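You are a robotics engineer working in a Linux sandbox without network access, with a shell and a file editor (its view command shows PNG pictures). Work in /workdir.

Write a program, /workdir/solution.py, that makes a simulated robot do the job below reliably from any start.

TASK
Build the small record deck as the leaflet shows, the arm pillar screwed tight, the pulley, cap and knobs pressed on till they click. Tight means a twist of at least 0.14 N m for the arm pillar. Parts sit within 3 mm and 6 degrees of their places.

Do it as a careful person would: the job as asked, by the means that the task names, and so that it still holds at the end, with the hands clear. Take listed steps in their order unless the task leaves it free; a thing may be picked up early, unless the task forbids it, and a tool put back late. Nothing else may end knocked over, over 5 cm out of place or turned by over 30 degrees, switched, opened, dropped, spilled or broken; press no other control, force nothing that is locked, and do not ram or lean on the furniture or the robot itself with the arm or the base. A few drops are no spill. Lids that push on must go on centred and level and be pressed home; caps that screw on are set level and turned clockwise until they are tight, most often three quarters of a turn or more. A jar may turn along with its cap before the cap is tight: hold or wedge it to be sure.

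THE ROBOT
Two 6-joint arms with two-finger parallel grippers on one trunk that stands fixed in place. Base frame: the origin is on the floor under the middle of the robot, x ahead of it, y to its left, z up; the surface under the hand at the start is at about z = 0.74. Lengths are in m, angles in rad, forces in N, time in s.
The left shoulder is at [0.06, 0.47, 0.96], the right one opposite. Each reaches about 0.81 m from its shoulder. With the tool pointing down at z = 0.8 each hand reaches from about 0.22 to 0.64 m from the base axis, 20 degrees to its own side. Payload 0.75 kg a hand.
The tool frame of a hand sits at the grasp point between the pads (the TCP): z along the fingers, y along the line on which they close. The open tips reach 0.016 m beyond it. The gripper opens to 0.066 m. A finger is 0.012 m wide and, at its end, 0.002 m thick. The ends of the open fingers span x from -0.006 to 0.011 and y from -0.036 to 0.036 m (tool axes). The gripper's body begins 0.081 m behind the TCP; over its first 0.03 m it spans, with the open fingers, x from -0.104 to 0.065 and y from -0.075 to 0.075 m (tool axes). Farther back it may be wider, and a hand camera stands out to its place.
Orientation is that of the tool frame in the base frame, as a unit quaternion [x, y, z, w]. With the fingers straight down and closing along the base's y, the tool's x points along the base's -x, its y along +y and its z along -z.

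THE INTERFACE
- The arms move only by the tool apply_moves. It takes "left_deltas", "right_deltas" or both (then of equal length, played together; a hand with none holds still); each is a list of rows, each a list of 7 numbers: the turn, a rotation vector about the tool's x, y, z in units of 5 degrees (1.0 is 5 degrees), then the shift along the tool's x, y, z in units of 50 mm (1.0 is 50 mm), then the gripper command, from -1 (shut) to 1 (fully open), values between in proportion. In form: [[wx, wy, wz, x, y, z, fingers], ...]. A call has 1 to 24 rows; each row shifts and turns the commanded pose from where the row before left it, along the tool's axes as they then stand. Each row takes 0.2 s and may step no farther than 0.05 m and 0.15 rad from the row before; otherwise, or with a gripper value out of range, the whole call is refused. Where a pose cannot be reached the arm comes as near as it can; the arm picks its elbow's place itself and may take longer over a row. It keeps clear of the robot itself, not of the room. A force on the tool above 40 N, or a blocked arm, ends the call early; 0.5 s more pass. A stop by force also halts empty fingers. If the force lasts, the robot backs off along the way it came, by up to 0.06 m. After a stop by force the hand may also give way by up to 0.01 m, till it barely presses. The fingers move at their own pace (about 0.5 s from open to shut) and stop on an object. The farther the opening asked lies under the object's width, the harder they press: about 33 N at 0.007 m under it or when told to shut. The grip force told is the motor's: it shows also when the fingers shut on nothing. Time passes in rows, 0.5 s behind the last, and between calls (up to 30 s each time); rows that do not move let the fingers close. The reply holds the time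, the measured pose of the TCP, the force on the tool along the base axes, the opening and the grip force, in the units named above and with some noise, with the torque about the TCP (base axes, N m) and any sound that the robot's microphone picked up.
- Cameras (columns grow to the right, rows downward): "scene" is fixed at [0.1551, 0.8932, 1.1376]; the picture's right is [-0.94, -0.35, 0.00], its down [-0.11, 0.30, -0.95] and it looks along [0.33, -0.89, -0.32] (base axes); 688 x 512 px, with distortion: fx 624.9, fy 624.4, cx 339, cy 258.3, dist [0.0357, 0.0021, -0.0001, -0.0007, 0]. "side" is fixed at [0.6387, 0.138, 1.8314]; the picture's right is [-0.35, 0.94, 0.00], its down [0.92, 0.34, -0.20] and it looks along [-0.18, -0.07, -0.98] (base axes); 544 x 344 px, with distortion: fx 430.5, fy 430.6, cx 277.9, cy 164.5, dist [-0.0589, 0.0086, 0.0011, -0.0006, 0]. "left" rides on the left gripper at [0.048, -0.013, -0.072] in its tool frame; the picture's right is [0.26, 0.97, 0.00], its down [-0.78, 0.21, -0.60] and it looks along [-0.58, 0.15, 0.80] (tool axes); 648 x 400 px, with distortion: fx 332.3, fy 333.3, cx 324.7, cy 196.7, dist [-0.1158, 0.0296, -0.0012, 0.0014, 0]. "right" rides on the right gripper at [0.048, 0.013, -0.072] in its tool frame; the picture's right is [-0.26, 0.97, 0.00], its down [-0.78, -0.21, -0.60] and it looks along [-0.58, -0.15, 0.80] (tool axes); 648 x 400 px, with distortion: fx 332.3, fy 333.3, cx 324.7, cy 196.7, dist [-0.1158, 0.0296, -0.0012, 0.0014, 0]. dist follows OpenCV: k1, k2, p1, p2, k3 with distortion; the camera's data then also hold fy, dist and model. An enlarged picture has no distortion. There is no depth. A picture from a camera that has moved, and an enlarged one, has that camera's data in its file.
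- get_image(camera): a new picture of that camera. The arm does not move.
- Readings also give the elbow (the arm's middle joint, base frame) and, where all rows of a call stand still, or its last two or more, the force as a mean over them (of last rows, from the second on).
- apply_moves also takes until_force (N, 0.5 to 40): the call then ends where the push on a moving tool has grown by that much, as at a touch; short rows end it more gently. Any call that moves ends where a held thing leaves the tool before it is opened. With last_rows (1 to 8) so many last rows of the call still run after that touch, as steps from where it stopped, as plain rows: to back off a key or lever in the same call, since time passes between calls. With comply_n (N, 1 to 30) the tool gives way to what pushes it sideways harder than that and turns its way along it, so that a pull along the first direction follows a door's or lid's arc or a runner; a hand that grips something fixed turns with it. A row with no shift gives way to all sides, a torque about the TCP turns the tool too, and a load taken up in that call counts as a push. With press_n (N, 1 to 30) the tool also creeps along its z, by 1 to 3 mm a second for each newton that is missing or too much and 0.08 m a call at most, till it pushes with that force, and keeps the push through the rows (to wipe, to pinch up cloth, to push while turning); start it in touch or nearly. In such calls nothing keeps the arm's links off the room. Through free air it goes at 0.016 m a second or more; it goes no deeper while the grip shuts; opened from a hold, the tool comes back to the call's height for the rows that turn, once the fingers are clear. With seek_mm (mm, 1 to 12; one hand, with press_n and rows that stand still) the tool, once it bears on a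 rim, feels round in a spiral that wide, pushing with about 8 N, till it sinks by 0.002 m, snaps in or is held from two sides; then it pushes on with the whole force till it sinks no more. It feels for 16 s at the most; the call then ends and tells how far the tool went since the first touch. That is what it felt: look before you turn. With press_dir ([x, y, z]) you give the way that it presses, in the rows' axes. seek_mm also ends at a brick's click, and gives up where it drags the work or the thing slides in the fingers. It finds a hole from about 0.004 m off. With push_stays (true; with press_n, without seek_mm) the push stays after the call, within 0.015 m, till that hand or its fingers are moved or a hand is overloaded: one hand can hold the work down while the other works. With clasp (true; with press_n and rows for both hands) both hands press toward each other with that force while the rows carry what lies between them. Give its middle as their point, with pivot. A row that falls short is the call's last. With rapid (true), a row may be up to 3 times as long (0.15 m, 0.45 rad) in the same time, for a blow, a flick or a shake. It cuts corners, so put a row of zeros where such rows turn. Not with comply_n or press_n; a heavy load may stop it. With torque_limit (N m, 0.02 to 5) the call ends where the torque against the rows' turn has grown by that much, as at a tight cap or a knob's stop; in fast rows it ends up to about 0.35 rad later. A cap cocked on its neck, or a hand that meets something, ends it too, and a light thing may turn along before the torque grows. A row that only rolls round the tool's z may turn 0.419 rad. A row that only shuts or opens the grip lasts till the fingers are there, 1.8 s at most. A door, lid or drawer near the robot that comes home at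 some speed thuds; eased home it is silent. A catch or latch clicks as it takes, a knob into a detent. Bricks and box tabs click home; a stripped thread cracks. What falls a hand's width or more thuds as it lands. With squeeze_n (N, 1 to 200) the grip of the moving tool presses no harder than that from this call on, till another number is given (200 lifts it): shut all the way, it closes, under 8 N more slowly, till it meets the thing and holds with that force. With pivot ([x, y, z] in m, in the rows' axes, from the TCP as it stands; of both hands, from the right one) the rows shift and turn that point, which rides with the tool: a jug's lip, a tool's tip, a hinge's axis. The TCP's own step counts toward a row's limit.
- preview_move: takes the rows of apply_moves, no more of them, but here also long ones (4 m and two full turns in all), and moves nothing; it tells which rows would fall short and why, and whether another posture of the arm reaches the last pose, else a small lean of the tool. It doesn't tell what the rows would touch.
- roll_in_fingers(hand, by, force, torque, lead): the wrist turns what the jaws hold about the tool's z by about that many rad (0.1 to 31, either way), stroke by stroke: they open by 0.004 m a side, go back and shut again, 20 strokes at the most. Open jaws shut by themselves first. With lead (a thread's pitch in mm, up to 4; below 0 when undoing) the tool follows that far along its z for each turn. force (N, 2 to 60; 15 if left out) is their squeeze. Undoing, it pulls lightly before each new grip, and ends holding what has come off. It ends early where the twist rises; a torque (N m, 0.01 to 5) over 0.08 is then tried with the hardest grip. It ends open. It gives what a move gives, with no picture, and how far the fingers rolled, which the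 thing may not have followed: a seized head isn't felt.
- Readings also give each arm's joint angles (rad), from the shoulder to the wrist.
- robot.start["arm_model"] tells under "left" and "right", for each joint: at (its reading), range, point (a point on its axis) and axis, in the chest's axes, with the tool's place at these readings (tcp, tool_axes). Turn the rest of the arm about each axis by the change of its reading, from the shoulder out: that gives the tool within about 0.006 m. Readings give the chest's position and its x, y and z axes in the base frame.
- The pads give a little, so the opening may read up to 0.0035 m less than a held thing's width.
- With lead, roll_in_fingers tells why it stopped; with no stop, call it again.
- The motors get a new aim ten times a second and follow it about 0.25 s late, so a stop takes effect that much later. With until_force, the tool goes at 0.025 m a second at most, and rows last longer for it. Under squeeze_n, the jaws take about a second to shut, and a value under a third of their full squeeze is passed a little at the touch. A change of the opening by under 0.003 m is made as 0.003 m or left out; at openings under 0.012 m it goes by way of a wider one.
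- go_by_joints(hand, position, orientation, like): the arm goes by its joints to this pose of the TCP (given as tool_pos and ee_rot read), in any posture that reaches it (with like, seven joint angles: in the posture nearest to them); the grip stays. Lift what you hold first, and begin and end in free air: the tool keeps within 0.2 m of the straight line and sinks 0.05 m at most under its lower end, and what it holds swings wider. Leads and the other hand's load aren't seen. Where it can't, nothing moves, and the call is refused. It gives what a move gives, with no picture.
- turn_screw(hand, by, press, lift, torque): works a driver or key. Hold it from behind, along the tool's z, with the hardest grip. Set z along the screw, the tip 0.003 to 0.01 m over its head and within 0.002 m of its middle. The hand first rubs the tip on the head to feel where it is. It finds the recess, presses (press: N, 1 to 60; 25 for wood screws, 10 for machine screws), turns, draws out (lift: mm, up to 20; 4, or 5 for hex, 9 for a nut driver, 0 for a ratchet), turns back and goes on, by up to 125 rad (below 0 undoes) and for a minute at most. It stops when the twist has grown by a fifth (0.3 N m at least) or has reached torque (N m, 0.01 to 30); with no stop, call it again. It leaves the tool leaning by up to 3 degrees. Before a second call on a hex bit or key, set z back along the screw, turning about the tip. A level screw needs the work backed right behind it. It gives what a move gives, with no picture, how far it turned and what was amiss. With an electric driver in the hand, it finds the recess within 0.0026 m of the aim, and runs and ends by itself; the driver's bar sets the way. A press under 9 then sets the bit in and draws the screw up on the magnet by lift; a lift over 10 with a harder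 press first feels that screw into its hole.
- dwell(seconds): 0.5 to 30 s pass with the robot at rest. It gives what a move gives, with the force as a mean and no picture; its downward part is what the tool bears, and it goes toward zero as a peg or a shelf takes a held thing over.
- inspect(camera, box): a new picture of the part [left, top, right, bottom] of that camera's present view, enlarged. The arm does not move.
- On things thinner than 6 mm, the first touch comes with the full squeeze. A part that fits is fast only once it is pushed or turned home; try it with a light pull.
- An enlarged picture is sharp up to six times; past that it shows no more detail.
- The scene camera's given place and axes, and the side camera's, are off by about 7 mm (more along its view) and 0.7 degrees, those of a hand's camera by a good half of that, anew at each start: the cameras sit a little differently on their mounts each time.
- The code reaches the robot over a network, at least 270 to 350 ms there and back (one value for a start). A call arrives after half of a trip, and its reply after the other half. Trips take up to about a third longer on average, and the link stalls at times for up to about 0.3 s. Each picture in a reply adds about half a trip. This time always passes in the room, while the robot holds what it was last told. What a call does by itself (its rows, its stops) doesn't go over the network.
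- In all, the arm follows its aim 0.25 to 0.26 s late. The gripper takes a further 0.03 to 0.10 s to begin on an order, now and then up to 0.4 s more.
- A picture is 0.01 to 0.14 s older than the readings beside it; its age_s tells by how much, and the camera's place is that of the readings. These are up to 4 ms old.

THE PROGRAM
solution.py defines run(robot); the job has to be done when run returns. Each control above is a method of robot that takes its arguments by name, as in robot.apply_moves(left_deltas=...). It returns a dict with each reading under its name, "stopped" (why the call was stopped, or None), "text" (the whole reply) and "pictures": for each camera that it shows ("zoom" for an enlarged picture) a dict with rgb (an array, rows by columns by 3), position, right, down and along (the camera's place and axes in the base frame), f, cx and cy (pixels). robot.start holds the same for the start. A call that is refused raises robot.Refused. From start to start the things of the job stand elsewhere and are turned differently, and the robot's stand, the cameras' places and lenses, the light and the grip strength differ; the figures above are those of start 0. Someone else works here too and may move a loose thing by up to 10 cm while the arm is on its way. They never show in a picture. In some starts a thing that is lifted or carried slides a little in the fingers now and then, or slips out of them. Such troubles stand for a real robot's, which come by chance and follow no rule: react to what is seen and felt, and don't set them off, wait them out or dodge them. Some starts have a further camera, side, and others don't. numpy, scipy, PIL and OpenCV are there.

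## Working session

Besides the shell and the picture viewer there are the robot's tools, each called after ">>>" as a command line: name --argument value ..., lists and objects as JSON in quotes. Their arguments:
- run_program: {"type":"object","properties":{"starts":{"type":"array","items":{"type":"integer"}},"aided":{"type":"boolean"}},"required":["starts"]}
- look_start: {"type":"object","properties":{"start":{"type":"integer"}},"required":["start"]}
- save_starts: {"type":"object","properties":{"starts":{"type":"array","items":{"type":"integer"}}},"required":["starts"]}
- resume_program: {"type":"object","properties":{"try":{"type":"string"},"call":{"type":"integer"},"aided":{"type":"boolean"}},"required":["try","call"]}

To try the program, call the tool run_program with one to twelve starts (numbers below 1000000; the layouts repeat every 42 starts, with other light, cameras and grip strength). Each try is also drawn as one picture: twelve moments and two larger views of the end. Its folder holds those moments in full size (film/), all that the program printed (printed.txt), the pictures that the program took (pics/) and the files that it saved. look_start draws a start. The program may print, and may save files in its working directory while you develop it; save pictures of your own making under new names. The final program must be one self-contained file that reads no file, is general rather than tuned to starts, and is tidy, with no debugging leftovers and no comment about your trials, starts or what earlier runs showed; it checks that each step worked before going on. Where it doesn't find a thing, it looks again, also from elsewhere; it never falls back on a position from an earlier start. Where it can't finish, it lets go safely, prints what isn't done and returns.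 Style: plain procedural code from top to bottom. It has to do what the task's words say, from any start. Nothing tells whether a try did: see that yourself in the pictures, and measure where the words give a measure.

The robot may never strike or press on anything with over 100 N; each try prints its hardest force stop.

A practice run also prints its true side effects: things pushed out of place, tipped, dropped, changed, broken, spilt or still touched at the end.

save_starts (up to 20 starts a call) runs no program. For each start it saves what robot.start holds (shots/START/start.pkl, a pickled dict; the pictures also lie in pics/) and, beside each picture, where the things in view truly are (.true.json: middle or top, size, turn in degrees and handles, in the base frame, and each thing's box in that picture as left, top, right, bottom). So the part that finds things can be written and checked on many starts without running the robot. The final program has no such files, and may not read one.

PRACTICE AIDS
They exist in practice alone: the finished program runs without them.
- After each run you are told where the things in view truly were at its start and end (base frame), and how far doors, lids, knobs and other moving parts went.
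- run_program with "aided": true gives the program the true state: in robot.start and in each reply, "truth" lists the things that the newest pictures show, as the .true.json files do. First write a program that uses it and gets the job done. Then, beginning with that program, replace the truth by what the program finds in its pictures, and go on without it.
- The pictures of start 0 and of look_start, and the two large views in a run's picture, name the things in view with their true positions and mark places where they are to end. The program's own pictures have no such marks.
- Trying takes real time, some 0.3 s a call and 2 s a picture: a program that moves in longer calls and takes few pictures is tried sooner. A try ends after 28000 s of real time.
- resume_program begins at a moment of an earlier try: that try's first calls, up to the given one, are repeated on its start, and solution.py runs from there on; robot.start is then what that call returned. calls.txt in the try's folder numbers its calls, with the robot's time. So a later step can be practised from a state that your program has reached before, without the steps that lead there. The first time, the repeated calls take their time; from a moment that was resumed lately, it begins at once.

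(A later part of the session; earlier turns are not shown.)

>>> run_program --starts '[474205,600572,583976,295406,854319,566233,808580,430324,808559,268569]'

```text
start 474205: the program ran to its end; ended at 2266 s after 1068 calls; force stops 0; side effects: none; picture: runs/048_start474205/film.png
truly, at the start (base frame, m): deck plinth middle [0.548, 0.015, 0.776], turned 67.0 degrees; idler wheel middle [0.456, 0.278, 0.756], turned -26.0 degrees; platter spindle middle [0.388, 0.335, 0.785], turned -49.0 degrees; deck platter middle [0.587, 0.296, 0.767], turned -96.0 degrees; record weight middle [0.644, -0.241, 0.758], turned -90.0 degrees; arm rest middle [0.442, -0.318, 0.776], turned -95.0 degrees; tone arm middle [0.537, -0.186, 0.77], turned -95.0 degrees; counterweight middle [0.576, -0.231, 0.762], turned 169.0 degrees; headshell middle [0.576, -0.325, 0.76], turned -11.0 degrees; motor pulley middle [0.449, 0.221, 0.757], turned 179.0 degrees; arm pillar middle [0.491, -0.291, 0.763], turned -103.0 degrees; pivot cap middle [0.375, -0.288, 0.757], turned 29.0 degrees; deck knob middle [0.507, -0.337, 0.758], turned -69.0 degrees; deck knob middle [0.382, -0.213, 0.758], turned 140.0 degrees; record deck parts board middle [0.515, 0.012, 0.756], turned -95.0 degrees
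truly, at the end (base frame, m): deck plinth middle [0.512, 0.031, 0.776], turned 81.0 degrees; idler wheel middle [0.454, -0.026, 0.795], turned -84.0 degrees; platter spindle middle [0.5, 0.007, 0.799], turned -7.0 degrees; deck platter middle [0.501, 0.007, 0.807], turned -75.0 degrees; record weight middle [0.501, 0.007, 0.832], turned -54.0 degrees; arm rest middle [0.548, 0.132, 0.798], turned 81.0 degrees; tone arm middle [0.511, 0.138, 0.818], turned 82.0 degrees; counterweight middle [0.449, 0.147, 0.818], turned 82.0 degrees; headshell middle [0.588, 0.128, 0.814], turned 84.0 degrees; motor pulley middle [0.478, -0.04, 0.795], turned -151.0 degrees; arm pillar middle [0.474, 0.143, 0.811], turned 176.0 degrees; pivot cap middle [0.474, 0.143, 0.833], turned 122.0 degrees; deck knob middle [0.567, -0.097, 0.796], turned -15.0 degrees; deck knob middle [0.6, 0.073, 0.796], turned 64.0 degrees
The record deck is built.

start 600572: the program ran to its end; ended at 1659 s after 859 calls; force stops 0; side effects: none; picture: runs/048_start600572/film.png
truly, at the start (base frame, m): deck plinth middle [0.515, 0.01, 0.776], turned -90.0 degrees; idler wheel middle [0.408, 0.29, 0.756], turned -94.0 degrees; platter spindle middle [0.405, 0.431, 0.775], turned -26.0 degrees; deck platter middle [0.584, 0.308, 0.767], turned -166.0 degrees; record weight middle [0.632, -0.311, 0.758], turned 25.0 degrees; arm rest middle [0.48, -0.325, 0.776], turned -90.0 degrees; tone arm middle [0.563, -0.185, 0.77], turned -90.0 degrees; counterweight middle [0.442, -0.334, 0.762], turned 123.0 degrees; headshell middle [0.377, -0.31, 0.76], turned -73.0 degrees; motor pulley middle [0.357, -0.056, 0.747], turned -75.0 degrees; arm pillar middle [0.419, -0.202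, 0.763], turned -112.0 degrees; pivot cap middle [0.369, -0.255, 0.757], turned 167.0 degrees; deck knob middle [0.486, -0.371, 0.758], turned -163.0 degrees; deck knob middle [0.491, -0.291, 0.758], turned -92.0 degrees; record deck parts board middle [0.525, 0.01, 0.756], turned -90.0 degrees
truly, at the end (base frame, m): deck plinth middle [0.511, 0.007, 0.776], turned -93.0 degrees; idler wheel middle [0.563, 0.07, 0.795], turned -57.0 degrees; platter spindle middle [0.52, 0.031, 0.799], turned -12.0 degrees; deck platter middle [0.52, 0.031, 0.807], turned -158.0 degrees; record weight middle [0.52, 0.032, 0.832], turned 92.0 degrees; arm rest middle [0.486, -0.098, 0.798], turned -92.0 degrees; tone arm middle [0.524, -0.099, 0.818], turned -92.0 degrees; counterweight middle [0.587, -0.101, 0.818], turned -92.0 degrees; headshell middle [0.444, -0.097, 0.814], turned -92.0 degrees; motor pulley middle [0.536, 0.081, 0.795], turned -119.0 degrees; arm pillar middle [0.561, -0.101, 0.811], turned -95.0 degrees; pivot cap middle [0.561, -0.101, 0.833], turned 104.0 degrees; deck knob middle [0.441, 0.127, 0.796], turned -85.0 degrees; deck knob middle [0.428, -0.046, 0.796], turned -85.0 degrees
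The record deck is built.

start 583976: the program ran to its end; ended at 1501 s after 770 calls; force stops 0; side effects: none; picture: runs/048_start583976/film.png
truly, at the start (base frame, m): deck plinth middle [0.455, -0.085, 0.776], turned -90.0 degrees; idler wheel middle [0.306, 0.137, 0.756], turned -93.0 degrees; platter spindle middle [0.425, 0.304, 0.785], turned -178.0 degrees; deck platter middle [0.545, 0.22, 0.767], turned -176.0 degrees; record weight middle [0.512, -0.389, 0.758], turned -72.0 degrees; arm rest middle [0.421, -0.42, 0.776], turned -90.0 degrees; tone arm middle [0.503, -0.28, 0.77], turned -90.0 degrees; counterweight middle [0.619, -0.389, 0.762], turned 101.0 degrees; headshell middle [0.529, -0.316, 0.76], turned 88.0 degrees; motor pulley middle [0.587, 0.097, 0.757], turned -88.0 degrees; arm pillar middle [0.324, -0.421, 0.763], turned -47.0 degrees; pivot cap middle [0.353, -0.328, 0.757], turned 5.0 degrees; deck knob middle [0.328, -0.045, 0.758], turned 117.0 degrees; deck knob middle [0.318, -0.374, 0.758], turned -169.0 degrees; record deck parts board middle [0.465, -0.085, 0.756], turned -90.0 degrees
truly, at the end (base frame, m): deck plinth middle [0.454, -0.086, 0.776], turned -91.0 degrees; idler wheel middle [0.503, -0.021, 0.795], turned -143.0 degrees; platter spindle middle [0.462, -0.061, 0.799], turned -156.0 degrees; deck platter middle [0.462, -0.061, 0.807], turned -167.0 degrees; record weight middle [0.462, -0.061, 0.832], turned -23.0 degrees; arm rest middle [0.433, -0.191, 0.798], turned -91.0 degrees; tone arm middle [0.47, -0.191, 0.818], turned -92.0 degrees; counterweight middle [0.533, -0.193, 0.818], turned 89.0 degrees; headshell middle [0.391, -0.189, 0.814], turned -89.0 degrees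; motor pulley middle [0.477, -0.011, 0.795], turned -100.0 degrees; arm pillar middle [0.507, -0.192, 0.811], turned -58.0 degrees; pivot cap middle [0.507, -0.192, 0.833], turned 14.0 degrees; deck knob middle [0.38, 0.032, 0.796], turned 157.0 degrees; deck knob middle [0.373, -0.141, 0.796], turned 169.0 degrees
The record deck is built.

start 295406: the program ran to its end; ended at 1602 s after 839 calls; force stops 0; side effects: none; picture: runs/048_start295406/film.png
truly, at the start (base frame, m): deck plinth middle [0.465, -0.04, 0.776], turned -90.0 degrees; idler wheel middle [0.388, 0.264, 0.756], turned -172.0 degrees; platter spindle middle [0.466, 0.347, 0.785], turned -76.0 degrees; deck platter middle [0.515, 0.225, 0.767], turned -90.0 degrees; record weight middle [0.412, -0.308, 0.758], turned -174.0 degrees; arm rest middle [0.43, -0.375, 0.776], turned -90.0 degrees; tone arm middle [0.513, -0.235, 0.77], turned -90.0 degrees; counterweight middle [0.523, -0.326, 0.762], turned 125.0 degrees; headshell middle [0.34, -0.341, 0.76], turned -38.0 degrees; motor pulley middle [0.308, 0.058, 0.747], turned -50.0 degrees; arm pillar middle [0.373, -0.384, 0.763], turned -2.0 degrees; pivot cap middle [0.546, -0.286, 0.757], turned 83.0 degrees; deck knob middle [0.408, -0.243, 0.758], turned 176.0 degrees; deck knob middle [0.331, -0.254, 0.758], turned 89.0 degrees; record deck parts board middle [0.475, -0.04, 0.756], turned -90.0 degrees
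truly, at the end (base frame, m): deck plinth middle [0.461, -0.043, 0.776], turned -92.0 degrees; idler wheel middle [0.512, 0.021, 0.795], turned -115.0 degrees; platter spindle middle [0.47, -0.018, 0.799], turned -151.0 degrees; deck platter middle [0.47, -0.018, 0.807], turned -72.0 degrees; record weight middle [0.47, -0.019, 0.832], turned -107.0 degrees; arm rest middle [0.437, -0.147, 0.798], turned -93.0 degrees; tone arm middle [0.475, -0.148, 0.818], turned -93.0 degrees; counterweight middle [0.537, -0.152, 0.818], turned -93.0 degrees; headshell middle [0.397, -0.144, 0.814], turned -93.0 degrees; motor pulley middle [0.486, 0.031, 0.795], turned -108.0 degrees; arm pillar middle [0.512, -0.15, 0.811], turned -109.0 degrees; pivot cap middle [0.512, -0.15, 0.833], turned 101.0 degrees; deck knob middle [0.379, -0.096, 0.796], turned -166.0 degrees; deck knob middle [0.39, 0.076, 0.796], turned 178.0 degrees
counterweight: the arm was stopped
The record deck is built.

start 854319: the program ran to its end; ended at 2140 s after 1131 calls; force stops 0; side effects: none; picture: runs/048_start854319/film.png
truly, at the start (base frame, m): deck plinth middle [0.526, -0.088, 0.776], turned -92.0 degrees; idler wheel middle [0.461, 0.308, 0.755], turned -91.0 degrees; platter spindle middle [0.449, 0.213, 0.785], turned 174.0 degrees; deck platter middle [0.587, 0.175, 0.767], turned -92.0 degrees; record weight middle [0.58, -0.406, 0.758], turned 98.0 degrees; arm rest middle [0.478, -0.421, 0.776], turned -92.0 degrees; tone arm middle [0.567, -0.284, 0.77], turned -92.0 degrees; counterweight middle [0.375, -0.305, 0.762], turned -176.0 degrees; headshell middle [0.383, -0.401, 0.76], turned 45.0 degrees; motor pulley middle [0.4, -0.198, 0.757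], turned -119.0 degrees; arm pillar middle [0.471, -0.364, 0.763], turned 96.0 degrees; pivot cap middle [0.673, -0.302, 0.757], turned -74.0 degrees; deck knob middle [0.526, -0.436, 0.758], turned 123.0 degrees; deck knob middle [0.428, -0.336, 0.758], turned 121.0 degrees; record deck parts board middle [0.536, -0.088, 0.756], turned -92.0 degrees
truly, at the end (base frame, m): deck plinth middle [0.523, -0.091, 0.776], turned -94.0 degrees; idler wheel middle [0.576, -0.029, 0.795], turned 104.0 degrees; platter spindle middle [0.532, -0.067, 0.799], turned 143.0 degrees; deck platter middle [0.532, -0.067, 0.807], turned -118.0 degrees; record weight middle [0.532, -0.067, 0.832], turned 144.0 degrees; arm rest middle [0.494, -0.194, 0.798], turned -94.0 degrees; tone arm middle [0.532, -0.197, 0.818], turned -95.0 degrees; counterweight middle [0.594, -0.202, 0.818], turned 85.0 degrees; headshell middle [0.454, -0.19, 0.814], turned -94.0 degrees; motor pulley middle [0.55, -0.017, 0.795], turned -64.0 degrees; arm pillar middle [0.569, -0.2, 0.811], turned -165.0 degrees; pivot cap middle [0.569, -0.2, 0.833], turned -58.0 degrees; deck knob middle [0.438, -0.14, 0.796], turned 168.0 degrees; deck knob middle [0.457, 0.032, 0.796], turned -139.0 degrees
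spindle: the plinth is not where it was
spindle: it did not go on
spindle: it did not go on
The record deck is built.

start 566233: the program ran to its end; ended at 1464 s after 773 calls; force stops 0; side effects: none; picture: runs/048_start566233/film.png
truly, at the start (base frame, m): deck plinth middle [0.499, -0.104, 0.776], turned -179.0 degrees; idler wheel middle [0.321, 0.153, 0.756], turned 74.0 degrees; platter spindle middle [0.357, 0.326, 0.775], turned -59.0 degrees; deck platter middle [0.525, 0.138, 0.767], turned 60.0 degrees; record weight middle [0.569, -0.429, 0.758], turned -88.0 degrees; arm rest middle [0.43, -0.434, 0.776], turned -88.0 degrees; tone arm middle [0.508, -0.291, 0.77], turned -88.0 degrees; counterweight middle [0.629, -0.358, 0.762], turned -107.0 degrees; headshell middle [0.392, -0.375, 0.76], turned 74.0 degrees; motor pulley middle [0.316, -0.028, 0.757], turned 179.0 degrees; arm pillar middle [0.444, -0.371, 0.763], turned -17.0 degrees; pivot cap middle [0.37, -0.315, 0.757], turned -48.0 degrees; deck knob middle [0.614, -0.255, 0.758], turned 30.0 degrees; deck knob middle [0.366, -0.433, 0.758], turned -115.0 degrees; record deck parts board middle [0.463, -0.097, 0.756], turned -88.0 degrees
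truly, at the end (base frame, m): deck plinth middle [0.498, -0.104, 0.776], turned -179.0 degrees; idler wheel middle [0.564, -0.152, 0.795], turned 86.0 degrees; platter spindle middle [0.524, -0.112, 0.799], turned 58.0 degrees; deck platter middle [0.523, -0.112, 0.807], turned 22.0 degrees; record weight middle [0.524, -0.112, 0.832], turned -47.0 degrees; arm rest middle [0.393, -0.085, 0.798], turned 1.0 degrees; tone arm middle [0.393, -0.123, 0.818], turned -179.0 degrees; counterweight middle [0.394, -0.185, 0.818], turned 1.0 degrees; headshell middle [0.393, -0.045, 0.814], turned -180.0 degrees; motor pulley middle [0.574, -0.125, 0.795], turned 150.0 degrees; arm pillar middle [0.394, -0.16, 0.811], turned -90.0 degrees; pivot cap middle [0.394, -0.16, 0.833], turned -37.0 degrees; deck knob middle [0.441, -0.025, 0.796], turned 62.0 degrees; deck knob middle [0.614, -0.028, 0.796], turned -1.0 degrees
The record deck is built.

start 808580: the program ran to its end; ended at 1443 s after 743 calls; force stops 0; side effects: none; picture: runs/048_start808580/film.png
truly, at the start (base frame, m): deck plinth middle [0.465, -0.04, 0.776], turned -90.0 degrees; idler wheel middle [0.369, 0.181, 0.756], turned -109.0 degrees; platter spindle middle [0.339, 0.272, 0.764], turned -92.0 degrees; deck platter middle [0.554, 0.229, 0.767], turned 161.0 degrees; record weight middle [0.585, -0.351, 0.758], turned 59.0 degrees; arm rest middle [0.43, -0.375, 0.776], turned -90.0 degrees; tone arm middle [0.513, -0.235, 0.77], turned -90.0 degrees; counterweight middle [0.495, -0.305, 0.762], turned -90.0 degrees; headshell middle [0.623, -0.277, 0.76], turned -94.0 degrees; motor pulley middle [0.335, -0.114, 0.757], turned -123.0 degrees; arm pillar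 middle [0.419, -0.301, 0.763], turned 26.0 degrees; pivot cap middle [0.537, -0.278, 0.757], turned -36.0 degrees; deck knob middle [0.33, -0.08, 0.758], turned 5.0 degrees; deck knob middle [0.344, -0.355, 0.758], turned 101.0 degrees; record deck parts board middle [0.475, -0.04, 0.756], turned -90.0 degrees
truly, at the end (base frame, m): deck plinth middle [0.465, -0.041, 0.776], turned -90.0 degrees; idler wheel middle [0.514, 0.025, 0.795], turned -59.0 degrees; platter spindle middle [0.473, -0.016, 0.799], turned -167.0 degrees; deck platter middle [0.473, -0.016, 0.807], turned 102.0 degrees; record weight middle [0.472, -0.016, 0.832], turned 100.0 degrees; arm rest middle [0.444, -0.146, 0.798], turned -90.0 degrees; tone arm middle [0.481, -0.147, 0.818], turned -90.0 degrees; counterweight middle [0.544, -0.146, 0.818], turned -90.0 degrees; headshell middle [0.403, -0.147, 0.814], turned -90.0 degrees; motor pulley middle [0.487, 0.034, 0.795], turned -114.0 degrees; arm pillar middle [0.519, -0.146, 0.811], turned -114.0 degrees; pivot cap middle [0.519, -0.146, 0.834], turned -15.0 degrees; deck knob middle [0.39, 0.077, 0.796], turned 15.0 degrees; deck knob middle [0.384, -0.096, 0.796], turned 130.0 degrees
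The record deck is built.

start 430324: the program ran to its end; ended at 2017 s after 861 calls; force stops 0; side effects: none; picture: runs/048_start430324/film.png
truly, at the start (base frame, m): deck plinth middle [0.551, -0.168, 0.776], turned 178.0 degrees; idler wheel middle [0.401, 0.082, 0.756], turned 87.0 degrees; platter spindle middle [0.373, 0.264, 0.775], turned 28.0 degrees; deck platter middle [0.565, 0.174, 0.767], turned -63.0 degrees; record weight middle [0.64, -0.435, 0.758], turned -2.0 degrees; arm rest middle [0.48, -0.475, 0.776], turned -90.0 degrees; tone arm middle [0.563, -0.335, 0.77], turned -90.0 degrees; counterweight middle [0.456, -0.351, 0.762], turned -116.0 degrees; headshell middle [0.431, -0.483, 0.76], turned 107.0 degrees; motor pulley middle [0.369, -0.119, 0.757], turned 37.0 degrees; arm pillar middle [0.451, -0.424, 0.763], turned 107.0 degrees; pivot cap middle [0.491, -0.409, 0.757], turned 163.0 degrees; deck knob middle [0.427, -0.308, 0.758], turned -70.0 degrees; deck knob middle [0.661, -0.387, 0.758], turned 30.0 degrees; record deck parts board middle [0.525, -0.14, 0.756], turned -90.0 degrees
truly, at the end (base frame, m): deck plinth middle [0.517, -0.183, 0.776], turned 170.0 degrees; idler wheel middle [0.573, -0.242, 0.795], turned 42.0 degrees; platter spindle middle [0.54, -0.194, 0.799], turned -21.0 degrees; deck platter middle [0.54, -0.195, 0.807], turned -80.0 degrees; record weight middle [0.64, -0.435, 0.758], turned -2.0 degrees; arm rest middle [0.417, -0.144, 0.798], turned -10.0 degrees; tone arm middle [0.568, -0.31, 0.758], turned 180.0 degrees; counterweight middle [0.456, -0.351, 0.762], turned -116.0 degrees; headshell middle [0.431, -0.483, 0.76], turned 107.0 degrees; motor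 pulley middle [0.587, -0.217, 0.795], turned 44.0 degrees; arm pillar middle [0.404, -0.218, 0.811], turned -173.0 degrees; pivot cap middle [0.491, -0.409, 0.757], turned 163.0 degrees; deck knob middle [0.427, -0.308, 0.758], turned -70.0 degrees; deck knob middle [0.661, -0.387, 0.758], turned 30.0 degrees
tone arm: the arm was stopped
tone arm: no hand can bring it to its place
tone arm: no hand can bring it to its place
tone arm: no hand can bring it to its place
tone arm: no hand can bring it to its place
tone arm: no hand can bring it to its place
tone arm: no hand can bring it to its place
tone arm: no hand can bring it to its place
tone arm: no hand can bring it to its place
tone arm: no hand can bring it to its place
tone arm: no hand can bring it to its place
Not done: tone arm is not in its place; pivot cap is not in its place; headshell is not in its place; counterweight is not in its place; speed knob is not in its place; volume knob is not in its place; record weight is not in its place

start 808559: the program ran to its end; ended at 1490 s after 764 calls; force stops 0; side effects: none; picture: runs/048_start808559/film.png
truly, at the start (base frame, m): deck plinth middle [0.465, 0.01, 0.776], turned -90.0 degrees; idler wheel middle [0.356, 0.235, 0.756], turned 169.0 degrees; platter spindle middle [0.357, 0.408, 0.775], turned 135.0 degrees; deck platter middle [0.505, 0.337, 0.767], turned 98.0 degrees; record weight middle [0.614, -0.267, 0.758], turned -31.0 degrees; arm rest middle [0.43, -0.325, 0.776], turned -90.0 degrees; tone arm middle [0.513, -0.185, 0.77], turned -90.0 degrees; counterweight middle [0.513, -0.32, 0.762], turned 40.0 degrees; headshell middle [0.316, -0.325, 0.76], turned -161.0 degrees; motor pulley middle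 [0.32, 0.016, 0.757], turned 56.0 degrees; arm pillar middle [0.397, -0.268, 0.763], turned 64.0 degrees; pivot cap middle [0.456, -0.242, 0.757], turned 64.0 degrees; deck knob middle [0.318, -0.144, 0.758], turned 17.0 degrees; deck knob middle [0.316, -0.281, 0.758], turned -47.0 degrees; record deck parts board middle [0.475, 0.01, 0.756], turned -90.0 degrees
truly, at the end (base frame, m): deck plinth middle [0.463, 0.009, 0.776], turned -91.0 degrees; idler wheel middle [0.513, 0.073, 0.795], turned -142.0 degrees; platter spindle middle [0.471, 0.033, 0.799], turned 24.0 degrees; deck platter middle [0.471, 0.034, 0.807], turned 107.0 degrees; record weight middle [0.471, 0.034, 0.832], turned -21.0 degrees; arm rest middle [0.44, -0.096, 0.798], turned -91.0 degrees; tone arm middle [0.478, -0.097, 0.818], turned -91.0 degrees; counterweight middle [0.54, -0.098, 0.818], turned 89.0 degrees; headshell middle [0.4, -0.095, 0.814], turned -91.0 degrees; arm pillar middle [0.515, -0.098, 0.811], turned -82.0 degrees; pivot cap middle [0.515, -0.098, 0.834], turned 73.0 degrees; deck knob middle [0.382, -0.046, 0.796], turned 15.0 degrees; deck knob middle [0.39, 0.127, 0.796], turned 45.0 degrees
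The record deck is built.

start 268569: the program ran to its end; ended at 3563 s after 1751 calls; force stops 0; side effects: none; picture: runs/048_start268569/film.png
truly, at the start (base frame, m): deck plinth middle [0.465, -0.14, 0.776], turned -90.0 degrees; idler wheel middle [0.352, 0.09, 0.756], turned 51.0 degrees; platter spindle middle [0.365, 0.195, 0.785], turned -90.0 degrees; deck platter middle [0.513, 0.223, 0.767], turned 80.0 degrees; record weight middle [0.623, -0.467, 0.758], turned 71.0 degrees; arm rest middle [0.43, -0.475, 0.776], turned -90.0 degrees; tone arm middle [0.513, -0.335, 0.77], turned -90.0 degrees; counterweight middle [0.519, -0.475, 0.762], turned -7.0 degrees; headshell middle [0.458, -0.429, 0.76], turned 175.0 degrees; motor pulley middle [0.328, -0.154, 0.757], turned 1.0 degrees; arm pillar middle [0.559, -0.41, 0.763], turned 50.0 degrees; pivot cap middle [0.402, -0.357, 0.757], turned 138.0 degrees; deck knob middle [0.303, -0.304, 0.752], turned 48.0 degrees; deck knob middle [0.337, -0.399, 0.758], turned -154.0 degrees; record deck parts board middle [0.475, -0.14, 0.756], turned -90.0 degrees
truly, at the end (base frame, m): deck plinth middle [0.466, -0.139, 0.776], turned -90.0 degrees; idler wheel middle [0.515, -0.073, 0.795], turned 11.0 degrees; platter spindle middle [0.474, -0.114, 0.799], turned -168.0 degrees; deck platter middle [0.474, -0.114, 0.807], turned 69.0 degrees; record weight middle [0.624, -0.467, 0.758], turned 71.0 degrees; arm rest middle [0.445, -0.244, 0.798], turned -90.0 degrees; tone arm middle [0.369, 0.027, 0.758], turned -114.0 degrees; counterweight middle [0.52, -0.475, 0.762], turned -7.0 degrees; headshell middle [0.459, -0.429, 0.76], turned 175.0 degrees; arm pillar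 middle [0.521, -0.245, 0.811], turned -109.0 degrees; pivot cap middle [0.403, -0.357, 0.757], turned 138.0 degrees; deck knob middle [0.303, -0.305, 0.751], turned 47.0 degrees; deck knob middle [0.338, -0.399, 0.758], turned -154.0 degrees
tone arm: the arm was stopped
tone arm: it is not on its seat
tone arm: it is not seen between the fingers
tone arm: a pose is out of the arm's reach
tone arm: it did not go on
tone arm: it did not go on
tone arm: it did not go on
tone arm: it did not go on
tone arm: it did not go on
tone arm: it did not go on
tone arm: the arm was stopped
Not done: tone arm is not in its place; pivot cap is not in its place; headshell is not in its place; counterweight is not in its place; speed knob is not in its place; volume knob is not in its place; record weight is not in its place
```

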